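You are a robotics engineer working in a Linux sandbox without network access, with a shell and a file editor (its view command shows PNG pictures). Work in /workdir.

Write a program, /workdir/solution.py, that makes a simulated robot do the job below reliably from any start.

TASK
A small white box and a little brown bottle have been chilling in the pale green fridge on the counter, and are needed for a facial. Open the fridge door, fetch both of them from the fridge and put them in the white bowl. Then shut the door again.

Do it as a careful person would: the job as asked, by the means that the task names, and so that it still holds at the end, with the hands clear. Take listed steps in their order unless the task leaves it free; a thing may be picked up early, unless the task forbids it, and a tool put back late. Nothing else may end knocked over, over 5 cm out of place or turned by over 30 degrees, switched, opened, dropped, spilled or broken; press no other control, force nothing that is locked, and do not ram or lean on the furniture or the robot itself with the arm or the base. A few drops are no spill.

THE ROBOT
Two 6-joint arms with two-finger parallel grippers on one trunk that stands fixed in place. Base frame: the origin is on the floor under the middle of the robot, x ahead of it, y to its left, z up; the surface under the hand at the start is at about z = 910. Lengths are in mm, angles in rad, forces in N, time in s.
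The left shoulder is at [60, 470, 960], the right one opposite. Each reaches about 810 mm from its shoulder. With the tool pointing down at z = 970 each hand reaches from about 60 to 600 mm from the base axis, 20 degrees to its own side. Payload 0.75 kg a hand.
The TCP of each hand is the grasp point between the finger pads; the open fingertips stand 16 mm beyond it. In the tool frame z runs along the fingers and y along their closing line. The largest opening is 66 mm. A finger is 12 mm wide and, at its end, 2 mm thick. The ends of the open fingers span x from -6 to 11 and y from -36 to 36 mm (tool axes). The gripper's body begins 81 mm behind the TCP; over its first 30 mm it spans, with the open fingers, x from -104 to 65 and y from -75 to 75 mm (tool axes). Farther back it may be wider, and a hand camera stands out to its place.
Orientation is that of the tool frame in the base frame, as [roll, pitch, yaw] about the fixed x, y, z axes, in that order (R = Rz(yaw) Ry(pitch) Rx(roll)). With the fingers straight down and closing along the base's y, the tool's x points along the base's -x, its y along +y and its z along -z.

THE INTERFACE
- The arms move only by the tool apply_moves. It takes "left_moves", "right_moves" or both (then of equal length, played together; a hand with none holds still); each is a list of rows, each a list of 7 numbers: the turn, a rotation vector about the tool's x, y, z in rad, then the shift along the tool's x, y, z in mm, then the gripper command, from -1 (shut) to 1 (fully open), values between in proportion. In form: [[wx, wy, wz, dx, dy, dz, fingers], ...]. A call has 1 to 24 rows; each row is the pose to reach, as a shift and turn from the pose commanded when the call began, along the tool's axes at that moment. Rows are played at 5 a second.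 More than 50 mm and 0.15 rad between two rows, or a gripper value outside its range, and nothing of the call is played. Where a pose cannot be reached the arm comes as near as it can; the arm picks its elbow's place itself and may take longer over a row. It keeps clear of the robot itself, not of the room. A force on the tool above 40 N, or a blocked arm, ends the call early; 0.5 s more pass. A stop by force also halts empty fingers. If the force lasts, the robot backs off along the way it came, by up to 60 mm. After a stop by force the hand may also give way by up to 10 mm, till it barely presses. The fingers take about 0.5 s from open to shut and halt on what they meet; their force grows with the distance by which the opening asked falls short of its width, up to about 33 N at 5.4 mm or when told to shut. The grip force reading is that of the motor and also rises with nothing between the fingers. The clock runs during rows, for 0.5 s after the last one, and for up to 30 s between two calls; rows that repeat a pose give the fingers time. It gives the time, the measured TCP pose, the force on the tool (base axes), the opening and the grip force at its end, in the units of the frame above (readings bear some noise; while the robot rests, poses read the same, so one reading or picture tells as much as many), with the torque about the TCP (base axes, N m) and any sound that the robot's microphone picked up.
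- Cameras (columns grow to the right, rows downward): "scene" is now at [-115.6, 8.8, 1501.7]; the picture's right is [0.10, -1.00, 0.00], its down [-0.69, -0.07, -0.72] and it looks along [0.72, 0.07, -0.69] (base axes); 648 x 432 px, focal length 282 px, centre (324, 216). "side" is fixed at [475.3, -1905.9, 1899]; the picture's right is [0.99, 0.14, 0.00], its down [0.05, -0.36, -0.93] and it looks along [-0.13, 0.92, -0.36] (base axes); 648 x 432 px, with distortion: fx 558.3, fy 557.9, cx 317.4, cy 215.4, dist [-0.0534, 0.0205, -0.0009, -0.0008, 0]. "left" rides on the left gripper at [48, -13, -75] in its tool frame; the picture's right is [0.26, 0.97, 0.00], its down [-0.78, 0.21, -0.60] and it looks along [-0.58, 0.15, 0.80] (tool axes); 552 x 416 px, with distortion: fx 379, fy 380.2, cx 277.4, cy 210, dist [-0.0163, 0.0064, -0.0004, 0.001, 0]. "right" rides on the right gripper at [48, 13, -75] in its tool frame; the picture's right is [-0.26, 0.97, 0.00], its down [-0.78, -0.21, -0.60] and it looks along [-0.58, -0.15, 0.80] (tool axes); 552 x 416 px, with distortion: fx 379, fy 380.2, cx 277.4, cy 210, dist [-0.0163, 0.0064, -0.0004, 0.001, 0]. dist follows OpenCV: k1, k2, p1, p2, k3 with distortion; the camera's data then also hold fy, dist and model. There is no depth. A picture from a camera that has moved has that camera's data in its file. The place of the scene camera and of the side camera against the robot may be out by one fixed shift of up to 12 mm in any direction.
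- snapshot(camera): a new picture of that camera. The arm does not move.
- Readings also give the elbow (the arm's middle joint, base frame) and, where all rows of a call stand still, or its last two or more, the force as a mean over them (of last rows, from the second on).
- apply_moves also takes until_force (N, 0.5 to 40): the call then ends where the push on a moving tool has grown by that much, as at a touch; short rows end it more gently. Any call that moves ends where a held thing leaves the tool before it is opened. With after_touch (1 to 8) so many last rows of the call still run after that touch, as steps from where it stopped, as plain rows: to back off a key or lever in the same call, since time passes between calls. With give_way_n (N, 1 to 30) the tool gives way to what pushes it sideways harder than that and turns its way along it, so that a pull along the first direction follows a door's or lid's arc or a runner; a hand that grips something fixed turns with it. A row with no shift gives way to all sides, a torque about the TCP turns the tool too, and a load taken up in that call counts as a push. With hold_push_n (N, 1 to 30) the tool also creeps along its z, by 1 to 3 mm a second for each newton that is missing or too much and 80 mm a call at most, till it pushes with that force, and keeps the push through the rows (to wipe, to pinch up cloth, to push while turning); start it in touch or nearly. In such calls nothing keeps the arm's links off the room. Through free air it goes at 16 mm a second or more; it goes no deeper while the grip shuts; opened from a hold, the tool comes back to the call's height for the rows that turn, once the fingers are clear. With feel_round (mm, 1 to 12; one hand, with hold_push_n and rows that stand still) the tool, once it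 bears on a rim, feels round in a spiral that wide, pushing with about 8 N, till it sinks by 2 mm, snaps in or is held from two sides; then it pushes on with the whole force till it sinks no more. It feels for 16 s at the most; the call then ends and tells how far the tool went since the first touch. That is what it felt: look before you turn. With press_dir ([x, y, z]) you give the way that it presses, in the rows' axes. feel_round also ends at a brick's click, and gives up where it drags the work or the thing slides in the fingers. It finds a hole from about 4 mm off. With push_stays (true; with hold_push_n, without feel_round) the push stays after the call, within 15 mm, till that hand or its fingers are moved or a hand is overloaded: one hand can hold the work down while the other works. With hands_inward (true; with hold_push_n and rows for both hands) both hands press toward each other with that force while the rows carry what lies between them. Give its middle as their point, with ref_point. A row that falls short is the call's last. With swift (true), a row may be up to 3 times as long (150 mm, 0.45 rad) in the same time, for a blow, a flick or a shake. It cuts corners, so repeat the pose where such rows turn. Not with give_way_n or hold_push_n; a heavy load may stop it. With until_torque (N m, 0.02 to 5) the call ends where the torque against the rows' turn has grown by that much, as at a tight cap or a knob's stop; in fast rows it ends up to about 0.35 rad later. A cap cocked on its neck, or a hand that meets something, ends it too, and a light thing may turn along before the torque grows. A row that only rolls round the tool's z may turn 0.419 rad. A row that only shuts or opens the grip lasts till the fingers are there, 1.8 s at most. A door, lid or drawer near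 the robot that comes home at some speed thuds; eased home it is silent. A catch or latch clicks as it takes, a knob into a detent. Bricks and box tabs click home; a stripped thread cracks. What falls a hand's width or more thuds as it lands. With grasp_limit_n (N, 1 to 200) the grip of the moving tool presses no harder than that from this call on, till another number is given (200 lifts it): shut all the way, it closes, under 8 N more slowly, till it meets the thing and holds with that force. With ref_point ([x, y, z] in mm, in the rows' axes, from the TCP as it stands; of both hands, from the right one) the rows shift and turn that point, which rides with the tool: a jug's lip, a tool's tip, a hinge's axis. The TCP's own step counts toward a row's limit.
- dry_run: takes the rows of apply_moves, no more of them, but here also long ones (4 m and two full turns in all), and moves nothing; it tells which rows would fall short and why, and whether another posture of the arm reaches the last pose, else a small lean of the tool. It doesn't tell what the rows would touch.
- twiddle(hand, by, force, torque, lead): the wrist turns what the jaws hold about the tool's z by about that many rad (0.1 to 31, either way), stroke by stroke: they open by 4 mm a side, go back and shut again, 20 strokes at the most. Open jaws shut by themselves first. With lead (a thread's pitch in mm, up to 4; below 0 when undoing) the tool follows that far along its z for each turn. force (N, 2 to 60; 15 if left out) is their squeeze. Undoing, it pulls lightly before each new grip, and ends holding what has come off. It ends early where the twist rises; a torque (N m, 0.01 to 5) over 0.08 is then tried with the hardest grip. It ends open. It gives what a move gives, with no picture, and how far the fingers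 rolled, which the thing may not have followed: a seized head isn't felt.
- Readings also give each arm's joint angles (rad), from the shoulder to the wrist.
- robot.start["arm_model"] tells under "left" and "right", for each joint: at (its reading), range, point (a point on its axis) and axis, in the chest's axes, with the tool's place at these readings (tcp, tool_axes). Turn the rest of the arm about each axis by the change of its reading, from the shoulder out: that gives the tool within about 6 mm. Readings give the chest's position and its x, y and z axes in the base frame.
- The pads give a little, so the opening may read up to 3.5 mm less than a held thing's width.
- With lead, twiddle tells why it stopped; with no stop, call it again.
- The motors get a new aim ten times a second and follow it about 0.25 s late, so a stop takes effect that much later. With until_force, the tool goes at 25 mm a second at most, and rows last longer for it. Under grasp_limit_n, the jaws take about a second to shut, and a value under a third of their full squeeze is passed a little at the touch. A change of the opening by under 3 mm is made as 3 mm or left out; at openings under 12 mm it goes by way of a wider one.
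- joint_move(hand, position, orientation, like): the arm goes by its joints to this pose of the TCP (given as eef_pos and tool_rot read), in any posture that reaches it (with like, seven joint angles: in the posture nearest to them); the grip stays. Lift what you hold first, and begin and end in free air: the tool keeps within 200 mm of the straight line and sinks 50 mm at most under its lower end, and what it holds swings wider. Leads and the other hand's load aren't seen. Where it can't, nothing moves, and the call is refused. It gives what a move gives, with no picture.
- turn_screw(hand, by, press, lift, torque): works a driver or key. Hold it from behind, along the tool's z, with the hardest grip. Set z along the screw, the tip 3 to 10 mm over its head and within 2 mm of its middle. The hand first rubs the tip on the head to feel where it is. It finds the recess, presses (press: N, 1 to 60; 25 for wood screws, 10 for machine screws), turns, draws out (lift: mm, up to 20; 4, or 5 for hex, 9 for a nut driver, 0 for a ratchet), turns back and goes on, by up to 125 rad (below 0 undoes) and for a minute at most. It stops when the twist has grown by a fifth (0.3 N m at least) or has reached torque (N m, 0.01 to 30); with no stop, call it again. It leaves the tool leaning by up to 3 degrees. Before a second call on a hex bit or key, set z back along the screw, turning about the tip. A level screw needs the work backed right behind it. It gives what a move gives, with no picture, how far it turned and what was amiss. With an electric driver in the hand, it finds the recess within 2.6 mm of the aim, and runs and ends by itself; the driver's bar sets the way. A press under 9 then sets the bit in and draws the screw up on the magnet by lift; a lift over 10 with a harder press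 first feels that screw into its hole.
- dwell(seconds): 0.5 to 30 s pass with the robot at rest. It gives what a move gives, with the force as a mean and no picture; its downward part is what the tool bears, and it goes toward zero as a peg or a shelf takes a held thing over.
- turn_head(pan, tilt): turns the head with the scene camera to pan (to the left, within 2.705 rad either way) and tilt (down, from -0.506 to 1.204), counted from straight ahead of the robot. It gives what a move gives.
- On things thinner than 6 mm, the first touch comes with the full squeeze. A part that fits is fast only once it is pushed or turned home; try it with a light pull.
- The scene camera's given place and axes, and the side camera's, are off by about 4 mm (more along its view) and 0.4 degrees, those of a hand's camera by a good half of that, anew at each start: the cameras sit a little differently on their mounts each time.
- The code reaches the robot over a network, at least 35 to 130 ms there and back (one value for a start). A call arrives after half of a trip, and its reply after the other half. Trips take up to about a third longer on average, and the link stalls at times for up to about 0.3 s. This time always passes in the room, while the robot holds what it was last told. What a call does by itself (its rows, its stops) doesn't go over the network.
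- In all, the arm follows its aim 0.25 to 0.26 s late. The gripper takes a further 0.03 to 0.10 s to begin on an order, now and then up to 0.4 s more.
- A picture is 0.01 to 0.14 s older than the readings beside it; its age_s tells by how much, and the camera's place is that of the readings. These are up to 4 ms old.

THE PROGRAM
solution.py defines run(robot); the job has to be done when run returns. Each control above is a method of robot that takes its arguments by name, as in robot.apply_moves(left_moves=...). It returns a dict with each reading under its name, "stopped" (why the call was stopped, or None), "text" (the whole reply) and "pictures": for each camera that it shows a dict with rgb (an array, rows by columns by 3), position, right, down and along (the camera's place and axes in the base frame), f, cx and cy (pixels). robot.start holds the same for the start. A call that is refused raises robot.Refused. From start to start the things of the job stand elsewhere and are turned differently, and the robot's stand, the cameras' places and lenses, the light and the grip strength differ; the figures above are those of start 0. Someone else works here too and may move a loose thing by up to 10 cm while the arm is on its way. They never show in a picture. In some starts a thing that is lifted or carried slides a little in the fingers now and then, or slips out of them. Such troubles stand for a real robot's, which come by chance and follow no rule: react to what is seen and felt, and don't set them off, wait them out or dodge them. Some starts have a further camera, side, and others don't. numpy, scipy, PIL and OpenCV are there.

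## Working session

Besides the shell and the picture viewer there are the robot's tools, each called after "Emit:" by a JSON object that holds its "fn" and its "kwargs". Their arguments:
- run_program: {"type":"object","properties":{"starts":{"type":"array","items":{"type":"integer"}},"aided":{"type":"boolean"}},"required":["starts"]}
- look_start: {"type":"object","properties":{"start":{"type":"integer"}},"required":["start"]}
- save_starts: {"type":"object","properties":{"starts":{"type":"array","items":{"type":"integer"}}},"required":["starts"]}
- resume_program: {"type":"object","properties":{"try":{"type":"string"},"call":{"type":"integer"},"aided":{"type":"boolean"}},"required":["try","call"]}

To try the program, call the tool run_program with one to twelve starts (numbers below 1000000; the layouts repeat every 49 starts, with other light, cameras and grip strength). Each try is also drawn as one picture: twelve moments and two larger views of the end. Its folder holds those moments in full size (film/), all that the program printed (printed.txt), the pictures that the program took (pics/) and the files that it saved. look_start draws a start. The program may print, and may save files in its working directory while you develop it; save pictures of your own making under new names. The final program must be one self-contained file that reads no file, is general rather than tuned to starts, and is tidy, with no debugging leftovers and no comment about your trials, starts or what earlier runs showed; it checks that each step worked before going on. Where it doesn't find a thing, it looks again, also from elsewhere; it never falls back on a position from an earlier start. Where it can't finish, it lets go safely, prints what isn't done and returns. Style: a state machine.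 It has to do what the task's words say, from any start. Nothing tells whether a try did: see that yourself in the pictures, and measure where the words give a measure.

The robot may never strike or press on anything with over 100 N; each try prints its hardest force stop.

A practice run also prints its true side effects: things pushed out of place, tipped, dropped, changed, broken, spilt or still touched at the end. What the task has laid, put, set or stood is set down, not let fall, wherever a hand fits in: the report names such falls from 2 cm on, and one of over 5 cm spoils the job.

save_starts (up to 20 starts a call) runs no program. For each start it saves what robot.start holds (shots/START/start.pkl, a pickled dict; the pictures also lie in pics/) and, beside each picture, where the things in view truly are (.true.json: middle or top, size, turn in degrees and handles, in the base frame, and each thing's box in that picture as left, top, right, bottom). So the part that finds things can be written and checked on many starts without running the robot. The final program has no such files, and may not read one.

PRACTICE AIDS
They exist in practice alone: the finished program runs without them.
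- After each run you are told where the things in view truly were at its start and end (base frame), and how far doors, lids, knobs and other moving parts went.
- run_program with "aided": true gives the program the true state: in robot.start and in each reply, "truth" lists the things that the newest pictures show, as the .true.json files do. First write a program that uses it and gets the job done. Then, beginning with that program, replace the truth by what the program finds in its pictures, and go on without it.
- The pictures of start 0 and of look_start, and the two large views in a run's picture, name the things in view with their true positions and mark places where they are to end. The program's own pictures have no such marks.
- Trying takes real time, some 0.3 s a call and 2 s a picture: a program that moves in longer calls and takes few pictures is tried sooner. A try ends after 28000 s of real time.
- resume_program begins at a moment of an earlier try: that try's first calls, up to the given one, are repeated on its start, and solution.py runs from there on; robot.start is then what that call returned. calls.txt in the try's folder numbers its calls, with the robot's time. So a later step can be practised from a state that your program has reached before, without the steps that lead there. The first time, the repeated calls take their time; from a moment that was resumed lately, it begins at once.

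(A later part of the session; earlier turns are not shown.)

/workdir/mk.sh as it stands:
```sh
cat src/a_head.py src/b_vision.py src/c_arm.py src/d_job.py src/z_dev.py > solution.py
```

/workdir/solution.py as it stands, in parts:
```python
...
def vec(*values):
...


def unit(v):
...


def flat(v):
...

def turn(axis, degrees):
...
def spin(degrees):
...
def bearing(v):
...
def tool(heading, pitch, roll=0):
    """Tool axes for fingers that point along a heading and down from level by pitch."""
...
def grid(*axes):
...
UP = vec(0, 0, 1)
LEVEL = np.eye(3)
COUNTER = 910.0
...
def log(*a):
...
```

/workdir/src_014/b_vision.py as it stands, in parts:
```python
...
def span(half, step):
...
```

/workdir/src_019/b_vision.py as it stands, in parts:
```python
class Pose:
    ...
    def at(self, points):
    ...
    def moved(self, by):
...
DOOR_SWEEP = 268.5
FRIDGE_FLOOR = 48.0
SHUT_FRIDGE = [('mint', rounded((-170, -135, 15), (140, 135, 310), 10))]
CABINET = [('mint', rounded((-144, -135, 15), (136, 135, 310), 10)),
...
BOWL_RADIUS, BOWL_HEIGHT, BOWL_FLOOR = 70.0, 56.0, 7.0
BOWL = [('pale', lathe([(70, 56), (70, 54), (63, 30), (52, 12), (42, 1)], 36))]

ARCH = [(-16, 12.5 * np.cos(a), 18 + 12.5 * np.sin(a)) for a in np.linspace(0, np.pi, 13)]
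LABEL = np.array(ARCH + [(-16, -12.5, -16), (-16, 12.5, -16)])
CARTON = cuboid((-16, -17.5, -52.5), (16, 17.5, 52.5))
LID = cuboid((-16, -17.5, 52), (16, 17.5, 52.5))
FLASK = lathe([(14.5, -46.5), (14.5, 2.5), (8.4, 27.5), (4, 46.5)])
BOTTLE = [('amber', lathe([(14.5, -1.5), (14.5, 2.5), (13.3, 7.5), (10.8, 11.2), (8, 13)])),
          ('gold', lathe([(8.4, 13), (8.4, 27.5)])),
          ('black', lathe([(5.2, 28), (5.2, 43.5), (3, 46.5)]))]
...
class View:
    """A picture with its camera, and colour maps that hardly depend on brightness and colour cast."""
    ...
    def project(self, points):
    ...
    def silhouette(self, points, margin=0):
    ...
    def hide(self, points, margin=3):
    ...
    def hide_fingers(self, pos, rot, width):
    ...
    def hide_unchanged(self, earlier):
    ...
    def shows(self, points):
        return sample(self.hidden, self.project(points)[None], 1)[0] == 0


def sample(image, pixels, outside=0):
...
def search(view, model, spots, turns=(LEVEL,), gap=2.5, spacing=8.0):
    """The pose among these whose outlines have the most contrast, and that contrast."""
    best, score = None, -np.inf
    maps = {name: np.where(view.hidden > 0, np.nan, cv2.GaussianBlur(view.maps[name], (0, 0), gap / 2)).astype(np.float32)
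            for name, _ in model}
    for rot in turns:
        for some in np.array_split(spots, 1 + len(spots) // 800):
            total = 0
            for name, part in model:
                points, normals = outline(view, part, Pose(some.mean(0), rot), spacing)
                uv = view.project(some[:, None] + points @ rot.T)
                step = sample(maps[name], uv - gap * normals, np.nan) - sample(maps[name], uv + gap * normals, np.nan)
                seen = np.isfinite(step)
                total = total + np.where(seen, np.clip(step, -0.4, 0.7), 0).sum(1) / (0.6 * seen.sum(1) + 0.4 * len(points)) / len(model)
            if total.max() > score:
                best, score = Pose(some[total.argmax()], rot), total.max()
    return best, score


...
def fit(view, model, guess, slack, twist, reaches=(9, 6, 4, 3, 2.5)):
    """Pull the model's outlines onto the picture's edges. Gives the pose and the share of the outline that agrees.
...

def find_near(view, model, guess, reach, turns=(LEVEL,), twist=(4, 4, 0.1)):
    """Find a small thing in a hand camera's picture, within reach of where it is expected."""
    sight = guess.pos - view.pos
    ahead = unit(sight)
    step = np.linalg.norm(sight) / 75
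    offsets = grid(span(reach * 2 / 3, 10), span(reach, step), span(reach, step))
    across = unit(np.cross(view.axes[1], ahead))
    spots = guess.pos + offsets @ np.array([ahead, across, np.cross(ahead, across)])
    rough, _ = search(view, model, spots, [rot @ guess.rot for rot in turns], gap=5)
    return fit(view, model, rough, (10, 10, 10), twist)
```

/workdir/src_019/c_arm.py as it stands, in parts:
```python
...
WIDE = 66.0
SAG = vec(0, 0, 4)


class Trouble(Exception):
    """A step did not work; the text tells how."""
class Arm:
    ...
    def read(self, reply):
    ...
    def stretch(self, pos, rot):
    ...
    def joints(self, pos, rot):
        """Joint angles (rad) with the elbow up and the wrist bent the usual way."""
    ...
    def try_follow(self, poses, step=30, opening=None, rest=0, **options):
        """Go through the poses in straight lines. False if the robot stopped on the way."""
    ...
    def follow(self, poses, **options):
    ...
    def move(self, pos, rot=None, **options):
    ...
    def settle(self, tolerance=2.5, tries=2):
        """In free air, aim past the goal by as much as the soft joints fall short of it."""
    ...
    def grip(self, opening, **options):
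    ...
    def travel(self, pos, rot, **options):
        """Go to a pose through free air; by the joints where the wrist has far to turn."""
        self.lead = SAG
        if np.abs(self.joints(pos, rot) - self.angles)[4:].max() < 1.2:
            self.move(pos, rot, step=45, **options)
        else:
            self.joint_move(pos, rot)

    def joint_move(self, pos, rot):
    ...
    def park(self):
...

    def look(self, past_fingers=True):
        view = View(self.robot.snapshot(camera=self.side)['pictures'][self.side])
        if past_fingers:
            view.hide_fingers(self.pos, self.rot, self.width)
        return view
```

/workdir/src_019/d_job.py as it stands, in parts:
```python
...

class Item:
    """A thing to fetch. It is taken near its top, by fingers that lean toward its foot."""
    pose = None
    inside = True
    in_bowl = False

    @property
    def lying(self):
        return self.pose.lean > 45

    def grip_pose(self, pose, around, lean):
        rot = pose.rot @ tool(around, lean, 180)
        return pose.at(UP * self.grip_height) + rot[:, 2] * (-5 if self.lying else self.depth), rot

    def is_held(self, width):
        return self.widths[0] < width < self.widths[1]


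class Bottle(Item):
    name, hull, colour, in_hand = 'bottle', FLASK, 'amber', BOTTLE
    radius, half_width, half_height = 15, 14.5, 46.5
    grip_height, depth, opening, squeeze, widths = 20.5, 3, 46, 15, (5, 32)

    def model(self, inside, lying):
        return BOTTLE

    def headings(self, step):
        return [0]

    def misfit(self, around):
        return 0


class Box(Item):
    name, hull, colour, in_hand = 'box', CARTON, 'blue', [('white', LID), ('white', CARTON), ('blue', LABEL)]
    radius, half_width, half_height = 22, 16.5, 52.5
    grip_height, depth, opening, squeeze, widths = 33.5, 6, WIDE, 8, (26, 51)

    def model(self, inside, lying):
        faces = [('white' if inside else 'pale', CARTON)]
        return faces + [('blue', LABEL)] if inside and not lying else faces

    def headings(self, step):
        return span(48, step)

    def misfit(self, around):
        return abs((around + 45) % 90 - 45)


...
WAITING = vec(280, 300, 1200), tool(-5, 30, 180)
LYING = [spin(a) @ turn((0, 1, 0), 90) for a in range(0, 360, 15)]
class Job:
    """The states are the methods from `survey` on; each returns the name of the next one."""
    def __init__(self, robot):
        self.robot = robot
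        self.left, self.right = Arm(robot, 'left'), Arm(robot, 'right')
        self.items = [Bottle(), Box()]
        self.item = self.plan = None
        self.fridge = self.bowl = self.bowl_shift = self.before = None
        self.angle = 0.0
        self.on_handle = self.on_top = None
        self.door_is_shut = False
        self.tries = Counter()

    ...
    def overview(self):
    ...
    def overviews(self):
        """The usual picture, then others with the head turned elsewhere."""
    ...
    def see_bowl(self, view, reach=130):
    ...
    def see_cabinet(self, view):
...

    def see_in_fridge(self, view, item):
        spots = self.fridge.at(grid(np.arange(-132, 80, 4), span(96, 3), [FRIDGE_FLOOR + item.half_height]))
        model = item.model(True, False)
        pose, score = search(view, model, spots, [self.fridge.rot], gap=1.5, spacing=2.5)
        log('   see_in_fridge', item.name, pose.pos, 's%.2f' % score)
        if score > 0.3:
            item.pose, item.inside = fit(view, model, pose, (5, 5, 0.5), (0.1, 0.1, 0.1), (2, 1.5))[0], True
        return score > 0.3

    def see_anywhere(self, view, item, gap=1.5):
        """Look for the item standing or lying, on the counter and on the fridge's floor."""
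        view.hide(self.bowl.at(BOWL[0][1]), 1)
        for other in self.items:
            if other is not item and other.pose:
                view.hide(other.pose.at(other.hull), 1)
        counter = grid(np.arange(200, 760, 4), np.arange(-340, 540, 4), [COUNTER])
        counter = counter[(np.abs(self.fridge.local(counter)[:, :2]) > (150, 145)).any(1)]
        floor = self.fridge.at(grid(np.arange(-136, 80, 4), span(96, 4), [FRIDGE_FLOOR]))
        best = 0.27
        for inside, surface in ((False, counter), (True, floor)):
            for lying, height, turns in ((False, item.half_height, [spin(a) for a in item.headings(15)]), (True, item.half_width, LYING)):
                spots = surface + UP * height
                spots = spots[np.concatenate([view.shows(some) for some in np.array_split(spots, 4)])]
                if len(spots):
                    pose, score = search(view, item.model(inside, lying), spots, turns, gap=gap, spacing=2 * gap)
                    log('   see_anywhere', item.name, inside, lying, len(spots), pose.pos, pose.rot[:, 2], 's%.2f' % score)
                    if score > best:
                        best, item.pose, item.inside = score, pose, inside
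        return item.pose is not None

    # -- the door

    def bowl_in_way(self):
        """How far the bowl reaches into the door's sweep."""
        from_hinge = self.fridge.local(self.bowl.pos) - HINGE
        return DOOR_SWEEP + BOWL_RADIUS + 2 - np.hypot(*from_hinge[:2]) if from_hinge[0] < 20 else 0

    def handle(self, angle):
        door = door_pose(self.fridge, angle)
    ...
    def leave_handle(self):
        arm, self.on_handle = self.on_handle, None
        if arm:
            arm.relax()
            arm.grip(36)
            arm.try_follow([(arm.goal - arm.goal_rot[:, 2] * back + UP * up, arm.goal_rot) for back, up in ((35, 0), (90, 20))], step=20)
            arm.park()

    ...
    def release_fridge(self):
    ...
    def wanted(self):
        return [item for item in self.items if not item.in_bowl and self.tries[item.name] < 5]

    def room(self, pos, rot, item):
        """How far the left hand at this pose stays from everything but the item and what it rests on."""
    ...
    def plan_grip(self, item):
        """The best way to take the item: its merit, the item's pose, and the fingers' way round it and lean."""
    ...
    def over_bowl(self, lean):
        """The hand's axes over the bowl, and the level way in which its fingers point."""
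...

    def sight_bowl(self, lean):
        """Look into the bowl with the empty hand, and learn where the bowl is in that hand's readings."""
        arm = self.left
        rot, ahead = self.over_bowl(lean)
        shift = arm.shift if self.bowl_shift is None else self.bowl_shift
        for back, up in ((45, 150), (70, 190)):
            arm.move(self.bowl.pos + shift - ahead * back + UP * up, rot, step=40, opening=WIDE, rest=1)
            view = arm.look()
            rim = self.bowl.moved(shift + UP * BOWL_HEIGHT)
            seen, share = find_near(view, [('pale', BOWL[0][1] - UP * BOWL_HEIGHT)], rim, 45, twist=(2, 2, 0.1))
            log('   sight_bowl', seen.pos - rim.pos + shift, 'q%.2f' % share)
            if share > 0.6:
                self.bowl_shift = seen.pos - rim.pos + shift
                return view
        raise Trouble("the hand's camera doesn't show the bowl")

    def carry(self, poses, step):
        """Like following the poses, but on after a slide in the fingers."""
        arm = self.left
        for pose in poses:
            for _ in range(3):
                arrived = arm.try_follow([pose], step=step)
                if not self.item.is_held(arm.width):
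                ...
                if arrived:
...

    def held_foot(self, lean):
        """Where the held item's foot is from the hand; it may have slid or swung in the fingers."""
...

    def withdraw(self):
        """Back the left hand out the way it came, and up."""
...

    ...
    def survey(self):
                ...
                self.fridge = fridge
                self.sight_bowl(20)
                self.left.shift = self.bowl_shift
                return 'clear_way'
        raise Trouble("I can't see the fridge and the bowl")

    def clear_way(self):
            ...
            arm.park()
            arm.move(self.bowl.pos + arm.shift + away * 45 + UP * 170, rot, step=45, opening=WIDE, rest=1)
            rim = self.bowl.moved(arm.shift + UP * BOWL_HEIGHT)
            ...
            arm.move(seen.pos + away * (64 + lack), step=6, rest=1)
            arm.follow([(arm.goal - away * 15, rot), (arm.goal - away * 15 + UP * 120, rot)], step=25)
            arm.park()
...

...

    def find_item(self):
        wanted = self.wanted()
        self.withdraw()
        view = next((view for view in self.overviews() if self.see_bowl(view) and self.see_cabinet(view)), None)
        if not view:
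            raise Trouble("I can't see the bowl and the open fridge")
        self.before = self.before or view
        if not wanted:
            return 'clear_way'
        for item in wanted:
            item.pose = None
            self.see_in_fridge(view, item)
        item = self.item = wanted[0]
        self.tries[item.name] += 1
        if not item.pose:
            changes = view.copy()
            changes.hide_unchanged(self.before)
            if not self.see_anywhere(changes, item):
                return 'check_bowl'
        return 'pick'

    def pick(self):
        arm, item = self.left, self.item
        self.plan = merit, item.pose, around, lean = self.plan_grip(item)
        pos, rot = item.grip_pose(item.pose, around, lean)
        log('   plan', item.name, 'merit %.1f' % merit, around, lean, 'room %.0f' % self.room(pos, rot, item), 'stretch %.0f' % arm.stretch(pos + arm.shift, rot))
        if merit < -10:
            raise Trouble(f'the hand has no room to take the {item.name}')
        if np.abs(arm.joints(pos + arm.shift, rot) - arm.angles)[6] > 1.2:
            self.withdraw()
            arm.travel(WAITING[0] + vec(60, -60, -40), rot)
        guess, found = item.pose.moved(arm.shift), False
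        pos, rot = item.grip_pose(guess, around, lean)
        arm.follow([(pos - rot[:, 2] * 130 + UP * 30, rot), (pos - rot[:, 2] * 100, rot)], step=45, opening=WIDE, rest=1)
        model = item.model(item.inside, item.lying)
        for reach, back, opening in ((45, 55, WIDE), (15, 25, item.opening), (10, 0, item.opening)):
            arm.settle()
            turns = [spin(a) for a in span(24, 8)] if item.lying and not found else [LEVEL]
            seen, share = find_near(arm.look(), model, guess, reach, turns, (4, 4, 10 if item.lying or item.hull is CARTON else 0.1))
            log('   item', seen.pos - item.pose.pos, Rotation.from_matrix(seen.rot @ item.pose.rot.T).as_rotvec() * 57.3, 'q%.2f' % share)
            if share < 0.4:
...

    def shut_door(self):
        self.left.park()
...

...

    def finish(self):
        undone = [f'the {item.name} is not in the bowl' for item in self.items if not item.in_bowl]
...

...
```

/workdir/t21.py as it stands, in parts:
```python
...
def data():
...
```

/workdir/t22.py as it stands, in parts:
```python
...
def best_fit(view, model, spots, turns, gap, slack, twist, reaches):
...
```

View /workdir/m.png

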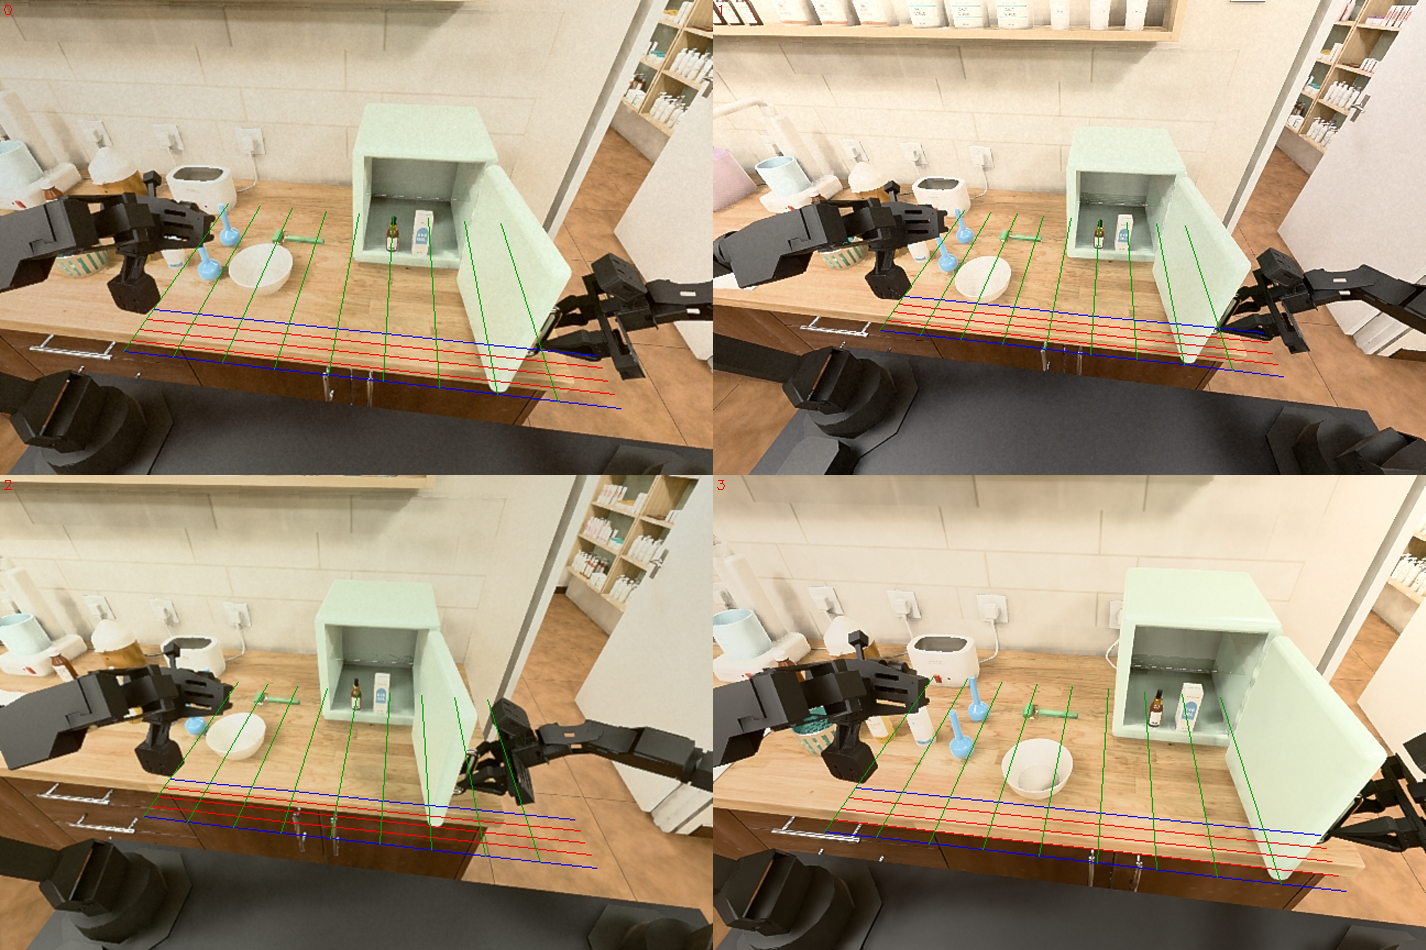

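```bash
cd /workdir && python3 - <<'E'
import re
def sub(path,a,b,cnt=1):
    s=open(path).read(); assert s.count(a)>=1,(path,a); assert cnt!=1 or s.count(a)==1,(path,a,s.count(a)); open(path,'w').write(s.replace(a,b))
def between(path,a,b,new):
    s=open(path).read(); i=s.index(a); j=s.index(b,i) if b else len(s); open(path,'w').write(s[:i]+new+s[j:])
B='src/b_vision.py';C='src/c_arm.py';D='src/d_job.py'
sub(B,"(42, 1)], 36))]\n","(42, 1)], 36))]\nRIM = [('pale', BOWL[0][1] - UP * BOWL_HEIGHT)]\n")
sub(B,"                     'blue':","                     'paper': np.clip(light, -1.5, 0.1) * 1.2 + np.clip(cool, -0.4, 0.3) * 3,\n                     'blue':")
sub(B,"""    for rot in turns:
        for some in np.array_split(spots, 1 + len(spots) // 800):
""","""    tiles = (spots - spots.min(0)) // 130 @ (1, 100, 10000)
    for some in (spots[tiles == tile] for tile in np.unique(tiles)):
        for rot in turns:
""")
between(B,"def find_near(",None,'''def best_fit(view, model, spots, turns, gap, slack, twist):
    """Search and fit with each of the turns in order, till one agrees well."""
    best, share = None, -1
    for rot in turns:
        rough, _ = search(view, model, spots, [rot], gap, 2 * gap)
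        pose, agreement = fit(view, model, rough, (slack,) * 3, twist, (1.6 * gap, 1.2 * gap, gap, 4, 3, 2.5))
        if agreement > share:
            best, share = pose, agreement
        if share > 0.85:
            break
    return best, share


def find_near(view, model, guess, reach, headings=(0,), twist=0.1):
    """Find a small thing in a hand camera's picture, within reach of where it is expected. The hand may be askew."""
    sight = guess.pos - view.pos
    ahead = unit(sight)
    step = np.linalg.norm(sight) / 75
    offsets = grid(span(reach * 2 / 3, 10), span(reach, step), span(reach, step))
    across = unit(np.cross(view.axes[1], ahead))
    spots = guess.pos + offsets @ np.array([ahead, across, np.cross(ahead, across)])
    tilts = [LEVEL] + [turn(spin(a)[:, 0], 7) for a in range(0, 360, 60)]
    return best_fit(view, model, spots, [tilt @ spin(a) @ guess.rot for tilt in tilts for a in headings], 5, 10, (5, 5, twist))
''')
sub(C,"SAG = vec(0, 0, 4)\n","SAG = vec(0, 0, 4)\nCAMERA, SIGHT = vec(48, -13, -75), vec(-0.58, 0.15, 0.8)\n")
sub(C,"""            self.move(pos, rot, step=45, **options)
        else:
            self.joint_move(pos, rot)
""","""            self.move(pos, rot, step=45, **options)
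        if np.linalg.norm(self.pos - pos) > 35 or np.trace(self.rot.T @ rot) < 2.9:
            self.joint_move(pos, rot)
""")
sub(C,"    def look(self","""    def vantage(self, target, rot, distance):
        \"\"\"Where the hand has to be for its camera to face the target from that far.\"\"\"
        return target - rot @ ((CAMERA + SIGHT * distance) * (1, self.sign, 1))

    def look(self""")

between(D,"class Item:","    @property","""class Item:
    \"\"\"A thing to fetch. It is taken near its top, by fingers that lean toward its foot.\"\"\"

    def __init__(self):
        self.pose = self.taken_from = None
        self.inside, self.in_bowl = True, False
        self.false_leads = []

""")
sub(D,"""        return self.widths[0] < width < self.widths[1]
""","""        return self.widths[0] < width < self.widths[1]

    def untried(self, spots, lying):
        \"\"\"Those of the spots where it hasn't been sought in vain.\"\"\"
        for lead in self.false_leads:
            if (lead.lean > 45) == lying:
                spots = spots[np.linalg.norm(spots - lead.pos, axis=1) > 40]
        return spots
""")
sub(D,"('white', LID), ('white', CARTON), ('blue', LABEL)]","('white', LID), ('paper', CARTON), ('blue', LABEL)]")
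sub(D,"""    def headings(self, step):
        return [0]

    def misfit(self, around):
        return 0
""","""    def headings(self, step):
        return [0]

    def headings_in_hand(self, width, around):
        return [0]

    def misfit(self, around):
        return 0
""")
sub(D,"""        return span(48, step)
""","""        return span(48, step)

    def headings_in_hand(self, width, around):
        return [0, 7] if width < 39 else span(16, 8) - around
""")
sub(D,"self.fridge = self.bowl = self.bowl_shift = self.before = None\n","self.fridge = self.bowl = self.before = None\n        self.bowl_shift, self.askew = vec(0, 0, 0), LEVEL\n")
between(D,"    def see_in_fridge","    # -- the door",'''    def see_in_fridge(self, view, item):
        spots = item.untried(self.fridge.at(grid(np.arange(-132, 80, 4), span(96, 3), [FRIDGE_FLOOR + item.half_height])), False)
        model = item.model(True, False)
        pose, score = search(view, model, spots, [self.fridge.rot], gap=1.5, spacing=2.5)
        log('   see_in_fridge', item.name, pose.pos, 's%.2f' % score)
        item.pose, item.inside = fit(view, model, pose, (5, 5, 0.5), (0.1, 0.1, 0.1), (2, 1.5))[0] if score > 0.22 else None, True

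    def see_anywhere(self, view, item, gap, shift=0):
        """Look for the item standing or lying, on the counter and on the fridge's floor."""
        view.hide(self.bowl.at(BOWL[0][1]) + shift, int(gap))
        for other in self.items:
            if other is not item and other.pose:
                view.hide(other.pose.at(other.hull) + shift, int(gap))
        counter = grid(np.arange(220, 700, 4), np.arange(-320, self.bowl.pos[1] + 160, 4), [COUNTER])
        local = self.fridge.local(counter)
        counter = counter[(np.abs(local[:, :2]) > (150, 145)).any(1) & (local[:, 0] > COUNTER_EDGE - 20) & (local[:, 0] < 0)]
        floor = self.fridge.at(grid(np.arange(-136, 80, 4), span(96, 4), [FRIDGE_FLOOR]))
        best = 0.55
        for inside, surface in ((False, counter), (True, floor)):
            for lying, height, turns in ((True, item.half_width, LYING), (False, item.half_height, [spin(a) for a in item.headings(15)])):
                spots, model = item.untried(surface + UP * height, lying) + shift, item.model(inside, lying)
                spots = spots[view.shows(spots)]
                if len(spots):
                    pose, score = search(view, model, spots, turns, gap, 2 * gap)
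                    seen, share = fit(view, model, pose, (6, 6, 4), (4, 4, 6), (1.5 * gap, gap, max(1.5, gap / 2)))
                    log('   see_anywhere', item.name, inside, lying, len(spots), pose.pos, pose.rot[:, 2], 's%.2f q%.2f' % (score, share))
                    merit = min(share, 2 * score) + 0.1 * lying
                    if merit > best:
                        best, item.pose, item.inside = merit, pose.moved(-shift), inside
        return item.pose is not None

''')
sub(B,"return sample(self.hidden, self.project(points)[None], 1)[0] == 0","""columns, rows = np.rint(self.project(points)).astype(int).T
        height, width = self.hidden.shape
        return np.pad(self.hidden, 1, constant_values=1)[np.clip(rows, -1, height) + 1, np.clip(columns, -1, width) + 1] == 0""")
sub(B,"FRIDGE_FLOOR = 48.0\n","FRIDGE_FLOOR, COUNTER_EDGE = 48.0, -370.0\n")
sub(D,"""            arm.try_follow([(arm.goal - arm.goal_rot[:, 2] * back + UP * up, arm.goal_rot) for back, up in ((35, 0), (90, 20))], step=20)
""","""            clear = arm.goal - arm.goal_rot[:, 2] * 90 + UP * 20
            out = flat(clear - arm.shoulder)
            drawn_in = clear - unit(out) * max(0, np.linalg.norm(out) - 470) + UP * 50
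            arm.try_follow([(pos, arm.goal_rot) for pos in (arm.goal - arm.goal_rot[:, 2] * 35, clear, drawn_in)], step=20)
""")
between(D,"    def sight_bowl","    def carry",'''    def spot_bowl(self, view):
        """Learn from the left hand's picture where the bowl is in that hand's readings, and how the hand is askew."""
        arm, rim = self.left, self.bowl.moved(UP * BOWL_HEIGHT)
        seen, share = find_near(view, RIM, rim.moved(self.bowl_shift), 45)
        if share > 0.6:
            self.bowl_shift, self.askew = arm.pos + (seen.pos - arm.pos) @ seen.rot - rim.pos, seen.rot
        log('   spot_bowl', self.bowl_shift, Rotation.from_matrix(seen.rot).as_rotvec() * 57.3, 'q%.2f' % share)
        return seen if share > 0.6 else None

    def sight_bowl(self):
        """Look into the bowl with the empty hand. Gives the picture and the rim's pose in it."""
        arm = self.left
        rot, ahead = self.over_bowl(25)
        for back, up in ((45, 160), (70, 200), (20, 240)):
            arm.move(self.bowl.pos + self.bowl_shift - ahead * back + UP * up, rot, step=40, opening=WIDE, rest=1)
            self.see_bowl(self.overview())
            view = arm.look()
            rim = self.spot_bowl(view)
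            if rim:
                return view, rim
        raise Trouble("the hand's camera doesn't show the bowl")

    def bowl_holds(self, item):
        view, rim = self.sight_bowl()
        inner = view.silhouette(rim.at(RIM[0][1] * (0.94, 0.94, 1))) > view.hidden
        log('   marks', item.name, (inner & (view.maps[item.colour] > 0.6)).sum())
        return (inner & (view.maps[item.colour] > 0.6)).sum() > 120

''')
between(D,"    def held_foot","    def withdraw",'''    def see_held(self, view):
        """The held item's pose in the hand's axes, with its origin at its foot; it may have slid or swung in the fingers."""
        arm, item, (around, lean) = self.left, self.item, self.plan
        hand, upright = Pose(arm.pos, arm.rot), arm.rot @ tool(0, lean, 180).T
        model = [(name, part - UP * item.grip_height) for name, part in item.in_hand]
        turns = [turn(arm.rot[:, 1], a) @ upright @ spin(b)
                 for a in sorted(span(42, 7), key=abs) for b in item.headings_in_hand(arm.width, around)]
        seen, share = best_fit(view, model, hand.at(grid(span(27, 3), span(3, 3), span(27, 3))), turns, 9, 4, (4, 4, 4))
        log('   held', arm.rot.T @ (seen.pos - arm.pos), Rotation.from_matrix(upright.T @ seen.rot).as_euler('zyx', degrees=True), 'q%.2f' % share)
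        if share < 0.38:
            seen = Pose(arm.pos - arm.rot[:, 2] * item.depth, upright)
        view.hide(seen.at(item.hull - UP * item.grip_height), 12)
        return Pose(hand.local(seen.at(-UP * (item.grip_height + item.half_height))), arm.rot.T @ seen.rot)

''')
sub(D,"""                self.sight_bowl(20)
                self.left.shift = self.bowl_shift
""","""                self.left.travel(*WAITING)
                self.sight_bowl()
                self.left.shift = self.bowl_shift
                self.withdraw()
""")
between(D,"            arm.move(self.bowl.pos + arm.shift + away * 45","            arm.follow([(arm.goal - away * 15",'''            for distance in (230, 290):
                arm.move(arm.vantage(self.bowl.pos + UP * BOWL_HEIGHT, rot, distance), rot, step=45, opening=WIDE, rest=1)
                if self.spot_bowl(arm.look()):
                    break
            else:
                raise Trouble("the hand's camera doesn't show the bowl")
            middle = self.bowl.pos + self.bowl_shift + UP * BOWL_HEIGHT
            arm.move(middle + away * 42 + UP * 60, opening=0, rest=1)
            arm.move(middle + away * 42, step=20, rest=1)
            arm.settle()
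            arm.move(middle + away * (64 + lack), step=6, rest=1)
''')
between(D,"    def find_item","    def shut_door",'''    def find_item(self):
        self.left.grip(max(self.left.opening, self.item.opening) if self.item else WIDE)
        self.withdraw()
        view = next((view for view in self.overviews() if self.see_bowl(view) and self.see_cabinet(view)), None)
        if not view:
            raise Trouble("I can't see the bowl and the open fridge")
        self.before = self.before or view
        wanted = self.wanted()
        if not wanted:
            return 'clear_way'
        for item in wanted:
            self.see_in_fridge(view, item)
        item = self.item = wanted[0]
        self.tries[item.name] += 1
        return 'pick' if item.pose else 'search'

    def search(self):
        """Look for an item that isn't standing in the fridge: in the bowl, from the head, then from close by."""
        arm, item = self.left, self.item
        if item.taken_from and self.bowl_holds(item):
            item.in_bowl = True
            return 'find_item'
        self.withdraw()
        view = self.overview()
        view.hide_unchanged(self.before)
        if self.see_anywhere(view, item, 1.5):
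            return 'pick'
        front = self.fridge.at((-260, 20, 0))
        for target, pitch in ((self.fridge.at((-130, 0, FRIDGE_FLOOR)), 15), (front, 35), ((front + self.bowl.pos) / 2, 35), (self.bowl.pos, 35)):
            rot = tool(bearing(target - arm.shoulder) + 25, pitch, 180)
            arm.move(arm.vantage(target + self.bowl_shift, rot, 340), rot, step=45, opening=WIDE, rest=1)
            if self.see_anywhere(arm.look(), item, 5, self.bowl_shift):
                return 'pick'
        item.false_leads.clear()
        raise Trouble(f"I can't find the {item.name}")

    def pick(self):
        arm, item = self.left, self.item
        merit, item.pose, around, lean = self.plan_grip(item)
        self.plan = around, lean
        pos, rot = item.grip_pose(item.pose, around, lean)
        log('   plan', item.name, 'merit %.1f' % merit, around, lean, 'room %.0f' % self.room(pos, rot, item), 'stretch %.0f' % arm.stretch(pos + arm.shift, rot))
        item.false_leads.append(item.pose)
        if merit < -10:
            raise Trouble(f'the hand has no room to take the {item.name}')
        if np.abs(arm.joints(pos + arm.shift, rot) - arm.angles)[6] > 1.2:
            self.withdraw()
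            arm.travel(WAITING[0] + vec(60, -60, -40), rot)
        guess, headings = item.pose.moved(arm.shift), (0, -12, 12) if item.lying else (0,)
        pos, rot = item.grip_pose(guess, around, lean)
        arm.follow([(pos - rot[:, 2] * 130 + UP * 30, rot), (pos - rot[:, 2] * 100, rot)], step=45, opening=WIDE, rest=1)
        model = item.model(item.inside, item.lying)
        for reach, back, opening in ((45, 55, WIDE), (15, 25, item.opening), (10, 0, item.opening)):
            arm.settle()
            seen, share = find_near(arm.look(), model, guess, reach, headings, 10 if item.lying or item.hull is CARTON else 0.1)
            log('   item', seen.pos - item.pose.pos, Rotation.from_matrix(seen.rot @ item.pose.rot.T).as_rotvec() * 57.3, 'q%.2f' % share)
            if share < (0.42 if item.inside or item.hull is FLASK else 0.65):
                raise Trouble(f"the {item.name} isn't where it seemed to be")
            guess, headings = seen, (0,)
            if item.lying:
                rot = spin(bearing(seen.rot[:, 2]) - bearing(item.pose.rot[:, 2])) @ item.grip_pose(item.pose, around, lean)[1]
            pos = item.grip_pose(seen, around, lean)[0]
            arm.move(pos - rot[:, 2] * back, rot, step=20, opening=opening, rest=1)
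        item.false_leads.clear()
        if not item.lying:
            arm.settle()
            arm.shift = guess.pos - item.pose.pos
        arm.grip(0, grasp_limit_n=item.squeeze)
        if not item.is_held(arm.width):
            raise Trouble(f'the fingers missed the {item.name}')
        item.taken_from = pos, rot
        return 'lift'

    def lift(self):
        pos, rot = self.item.taken_from
        self.carry([(pos + UP * up - flat(rot[:, 2]) * back, rot) for up, back in ((30, 3), (42, 25), (70, 100))], 15)
        if self.item.lying:
            self.withdraw()
        return 'place'

    def place(self):
        """Stand the first item in the bowl's far half and the second in its near half."""
        arm, item = self.left, self.item
        first = not any(other.in_bowl for other in self.items)
        clearance = UP * (80 if first else 115)
        rot, ahead = self.over_bowl(self.plan[1])
        back = np.clip(self.fridge.local(self.bowl.pos)[0] - COUNTER_EDGE - 25, 40, 110)
        hover = self.bowl.pos + self.bowl_shift - ahead * back + UP * (item.half_height + item.grip_height) + clearance
        self.carry([(flat(arm.goal) + UP * hover[2], arm.goal_rot), (hover, rot)], 35)
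        for _ in range(5):
            if not any(self.see_bowl(view) for view in self.overviews()):
                raise Trouble("I can't see the bowl")
            view = arm.look(False)
            held = self.see_held(view)
            view.hide_fingers(arm.pos, arm.rot, arm.width)
            if item.hull is FLASK:
                self.spot_bowl(view)
            rot, ahead = self.over_bowl(np.clip(np.degrees(np.arctan2(-held.rot[2, 2], held.rot[0, 2])), 13, 60))
            spot = self.bowl.pos + ahead * (38 - item.radius) * (1 if first else -1) + UP * BOWL_FLOOR
            target = spot + self.bowl_shift - rot @ held.pos @ self.askew
            if np.linalg.norm(flat(target - arm.goal)) < 20:
                break
            self.carry([(target - ahead * 8 + clearance, rot)], 25)
        else:
            raise Trouble("the bowl doesn't stay put")
        self.carry([(target - ahead * 3 + UP * 22, rot)], 15)
        arm.settle()
        self.carry([(target - UP * 3, rot)], 6)
        arm.grip(arm.width + 16)
        arm.move(arm.goal - rot[:, 2] * 35 + UP * 25, step=15)
        item.pose, item.inside = Pose(spot + UP * item.half_height), False
        item.in_bowl = self.bowl_holds(item)
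        if not item.in_bowl:
            raise Trouble(f"I don't see the {item.name} in the bowl")
        return 'find_item'

    def put_back(self):
        """Set the item down where it was taken."""
        pos, rot = self.item.taken_from
        self.withdraw()
        self.left.travel(WAITING[0] + vec(60, -60, -40), rot)
        self.carry([(pos + UP * up - flat(rot[:, 2]) * back, rot) for up, back in ((70, 100), (25, 20), (12, 0), (-3, 0))], 20)
        return 'find_item'

''')
between(D,"    def finish(self)",None,'''    def give_up(self):
        self.release_fridge()
        self.leave_handle()
        if not (self.item and self.left.opening == 0 and self.item.is_held(self.left.width)):
            self.left.park()
        self.right.park()
        return 'finish'

    def finish(self):
        undone = [f'the {item.name} is not in the bowl' for item in self.items if not item.in_bowl]
        if not self.door_is_shut:
            undone.append('the door may not be shut')
        print('Not done: ' + '; '.join(undone) if undone else 'Both are in the bowl and the door is shut.')
        return None

    def after_trouble(self, state):
        """The state to go on with after this one has failed."""
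        self.tries[state] += 1
        again = self.tries[state] < 4
        if state in ('lift', 'place') and self.left.opening == 0 and self.item.is_held(self.left.width):
            return state if again else 'put_back'
        if state in ('search', 'pick', 'lift', 'place', 'put_back'):
            return 'find_item'
        if state == 'survey':
            return 'survey' if self.tries[state] < 2 else 'give_up'
        if state == 'give_up':
            return 'finish'
        if again:
            return 'regain_door'
        return 'shut_door' if state in ('open_door', 'find_item') and not self.tries['shut_door'] else 'give_up'


def run(robot):
    job = Job(robot)
    state = 'survey'
    while state:
        log('== ' + state)
        try:
            state = getattr(job, state)()
        except (Trouble, robot.Refused) as trouble:
            print(f'{state}: {trouble}')
            log('!! %s: %s' % (state, trouble))
            state = job.after_trouble(state)
''')
sub(D,"self.tries[item.name] < 5","self.tries[item.name] < 7")
E
sh mk.sh; python3 -c "
import ast;ast.parse(open('solution.py').read())"; python3 -m pyflakes solution.py 2>/dev/null | head
cat > t27.py <<'E'
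from t21 import *
for run,name,around,lean,r in data():
    p,R,w,q=r['arms']['left']
    v=View(r['pictures']['left']);t0=time.time()
    if name=='box': model=[('white',LID),('paper',CARTON),('blue',LABEL)];yaws=[0,7] if w<39 else span(16,8)-around;gh=33.5;hh=52.5
    else: model=BOTTLE;yaws=[0];gh=20.5;hh=46.5
    up = R @ tool(0, lean, 180).T
    m=[(n,x-UP*gh) for n,x in model]
    spots=Pose(p,R).at(grid(span(27,3),span(3,3),span(27,3)))
    seen,qq=best_fit(v,m,spots,[turn(R[:,1],a)@up@spin(b) for a in sorted(span(42,7),key=abs) for b in yaws],9,4,(4,4,4))
    print(run,name,'q%.2f'%(qq),'rel',R.T@(seen.pos-p),Rotation.from_matrix(up.T@seen.rot).as_euler('zyx',degrees=True),'tilt',r['TR'][name].get('tilt'),'foot',seen.at(-UP*(gh+hh))-p,'%.1fs'%(time.time()-t0))
E
python3 t27.py
```

```text
015_start0 box q0.79 rel [-2.6 -0.5 -6.6] [27.9 -4.6  4.3] tilt 2 foot [  0.8   7.5 -86.2] 2.5s
015_start15 box q0.80 rel [-6.6 -1.5 -1.7] [ 38.2 -32.2  -5.1] tilt 29 foot [ 37.  -20.3 -79. ] 2.5s
015_start8 box q0.76 rel [ 0.7  0.9 -5.4] [7.1 0.9 0.2] tilt 1 foot [ -7.7  -0.5 -83.1] 1.0s
017_start0 bottle q0.47 rel [ 0.  -1.9 -5.5] [ 1.1 -1.8  3.8] tilt 1 foot [ -1.7   7.6 -63.9] 0.3s
017_start0 box q0.76 rel [ -4.5   0.1 -11.3] [ 7.4 -3.4  4. ] tilt 1 foot [ -6.    7.9 -86. ] 1.0s
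017_start15 bottle q0.55 rel [ 2.2 -3.9 -8.3] [ 0.2 -0.6 -1.8] tilt 2 foot [ -5.    4.6 -60.8] 0.3s
017_start15 box q0.81 rel [-0.7 -2.2 -8.3] [29.  -1.9 -0.8] tilt 2 foot [ -5.7   4.  -84. ] 2.4s
017_start8 bottle q0.55 rel [ 1.9 -4.7 -5.4] [-1.6  2.6 -1.3] tilt 2 foot [ -8.5   2.7 -62.4] 0.3s
017_start8 box q0.75 rel [-0.9  0.1 -6.5] [7.3 0.6 0.1] tilt 0 foot [ -8.8  -0.5 -84.4] 1.0s
019_start1 bottle q0.47 rel [ 0.8  2.2 -7.3] [ 0.  -0.5  1.1] tilt 1 foot [ -6.3  -0.8 -62.6] 0.4s
019_start1 box q0.73 rel [-0.2  2.7 -6.1] [ 5.  -1.8  1.2] tilt 0 foot [ -4.2  -0.2 -84. ] 1.0s
019_start10 bottle q0.51 rel [ 1.6  0.4 -6.8] [ 4.3  1.8 -0.5] tilt 0 foot [ -8.1   2.9 -62.6] 0.3s
019_start10 box q0.62 rel [14.   0.1 -3.5] [54.  -2.3 -1.3] tilt 5 foot [  4.6  -4.5 -71.5] 2.5s
019_start2 bottle q0.48 rel [-1.5 -1.  -6. ] [-1.6 -1.7  2.3] tilt 1 foot [ -4.5   4.5 -64.9] 0.3s
019_start2 box q0.73 rel [-5.1 -0.2 -9.8] [ 7.3 -3.2 -0.5] tilt 1 foot [ -7.1   0.3 -87.7] 1.0s
019_start26 bottle q0.52 rel [ 1.7  0.  -6.5] [ 2.3 -0.5 -2.4] tilt 4 foot [ -5.3  -1.6 -62.2] 0.3s
019_start26 box q0.77 rel [  8.9  -1.3 -10.5] [ 5.5 -3.4 -7.2] tilt 3 foot [ -2.5  -8.5 -73. ] 1.0s
019_start29 bottle q0.54 rel [-0.7 -0.6 -5.3] [ 2.7 -1.1 -0.7] tilt 1 foot [ -4.5   1.6 -65.1] 0.3s
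019_start29 box q0.74 rel [-1.5  0.6 -8.6] [41.3 -2.  -0.9] tilt 1 foot [ -6.9   0.7 -85.1] 2.4s
019_start3 bottle q0.49 rel [-0.4 -3.9 -6.8] [-1.  -1.6  2.3] tilt 1 foot [ -3.    8.5 -63.5] 0.3s
019_start3 box q0.64 rel [ -3.   -2.7 -11.4] [ 3.9 -3.5 -0.8] tilt 3 foot [ -6.6   4.  -85.2] 0.9s
019_start4 bottle q0.51 rel [ 1.4 -3.9 -6.1] [ 0.6 -1.3 -2. ] tilt 2 foot [ -4.    1.2 -62.6] 0.3s
019_start4 box q0.71 rel [-0.6 -2.8 -6.1] [ 7.6 -0.9 -1.3] tilt 1 foot [ -5.1   0.5 -84.2] 0.9s
019_start46 bottle q0.48 rel [ 2.5 -2.3 -6.3] [ 1.6  0.4 -0.8] tilt 1 foot [ -5.3   3.2 -61.5] 0.3s
019_start5 bottle q0.48 rel [ 2.3 -2.1 -6.1] [ 2.4  0.2 -1.8] tilt 1 foot [ -5.    2.1 -61.8] 0.3s
019_start5 box q0.66 rel [ 3.5 -0.3 23.6] [  0.4 -21.3  -0.4] tilt 21 foot [ 51.8 -14.3 -86.4] 0.9s
019_start6 bottle q0.56 rel [ 1.5 -1.8 -6.2] [1.9 4.9 0.5] tilt 2 foot [ -8.2   5.2 -62.3] 0.3s
019_start6 box q0.65 rel [-4.  -1.  -7.2] [ 5.8  2.1 -2.6] tilt 3 foot [-10.3   0.4 -87.3] 0.9s
019_start7 bottle q0.50 rel [ 0.8 -1.5 -7.2] [ 2.3 -2.1  3.4] tilt 5 foot [ -2.8   6.  -62. ] 0.3s
019_start7 box q0.80 rel [-15.3  -0.4  -8.3] [  3.3 -11.2   3. ] tilt 9 foot [  3.9   4.7 -96.4] 0.8s
```

```bash
cd /workdir && cat > rep.py <<'E'
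import sys,glob,re
for d in sorted(glob.glob('runs/'+sys.argv[1]+'_start*'),key=lambda x:int(x.split('start')[1])):
    L=open(d+'/log.txt').read()
    g=lambda p:re.findall(p,L)
    j=lambda x:','.join(x)
    last=lambda n:(g(n+r' \[(-?\d+), (-?\d+), (\d+)\] \S+ (\d*)') or [('0','0','0','')])[-1]
    b=last('bowl');off=lambda n:'%s(%d,%d,%s,t%s)'%(n,int(last(n)[0])-int(b[0]),int(last(n)[1])-int(b[1]),last(n)[2],last(n)[3])
    print(d[14:],'far',j(g(r'handle far.*q(\S+)')),'k',len(g('advance'))-3,'slid',j(g(r'slid (\S+)')),
      'plan',j(g(r'plan \w+ merit (\S+)')),'itemq',min(g(r'item \[.*q(\S+)') or ['-']),'iw',j(g(r'pick.grip l .* w (\S+)')),'held',j(g(r'held .*q(\S+)')),'marks',j(g(r'marks \w+ (\d+)')),'shut',j(g(r'shut\? click (.*)')),
      off('bottle'),off('box'),'t',g(r' t(\d+) at')[-1],'trouble',g(r'!! (.*)'),'stops',len(g('STOP')))
E
python3 rep.py 019 | head -2
```

```text
1 far 0.59 k 5 slid 2.7 plan 7.9,15.3 itemq 0.57 iw 11.4,35.4 held 0.46,0.65 marks 1985,2349 shut True angle -3.1 bottle(25,1,961,t) box(-20,-1,966,t) t 146 trouble [] stops 0
2 far 0.95 k 4 slid 0.4 plan 6.3,11.7 itemq 0.60 iw 11.8,34.6 held 0.46,0.64 marks 2675,1969 shut True angle 0.9 bottle(9,7,960,t) box(-23,2,966,t) t 151 trouble [] stops 0
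```

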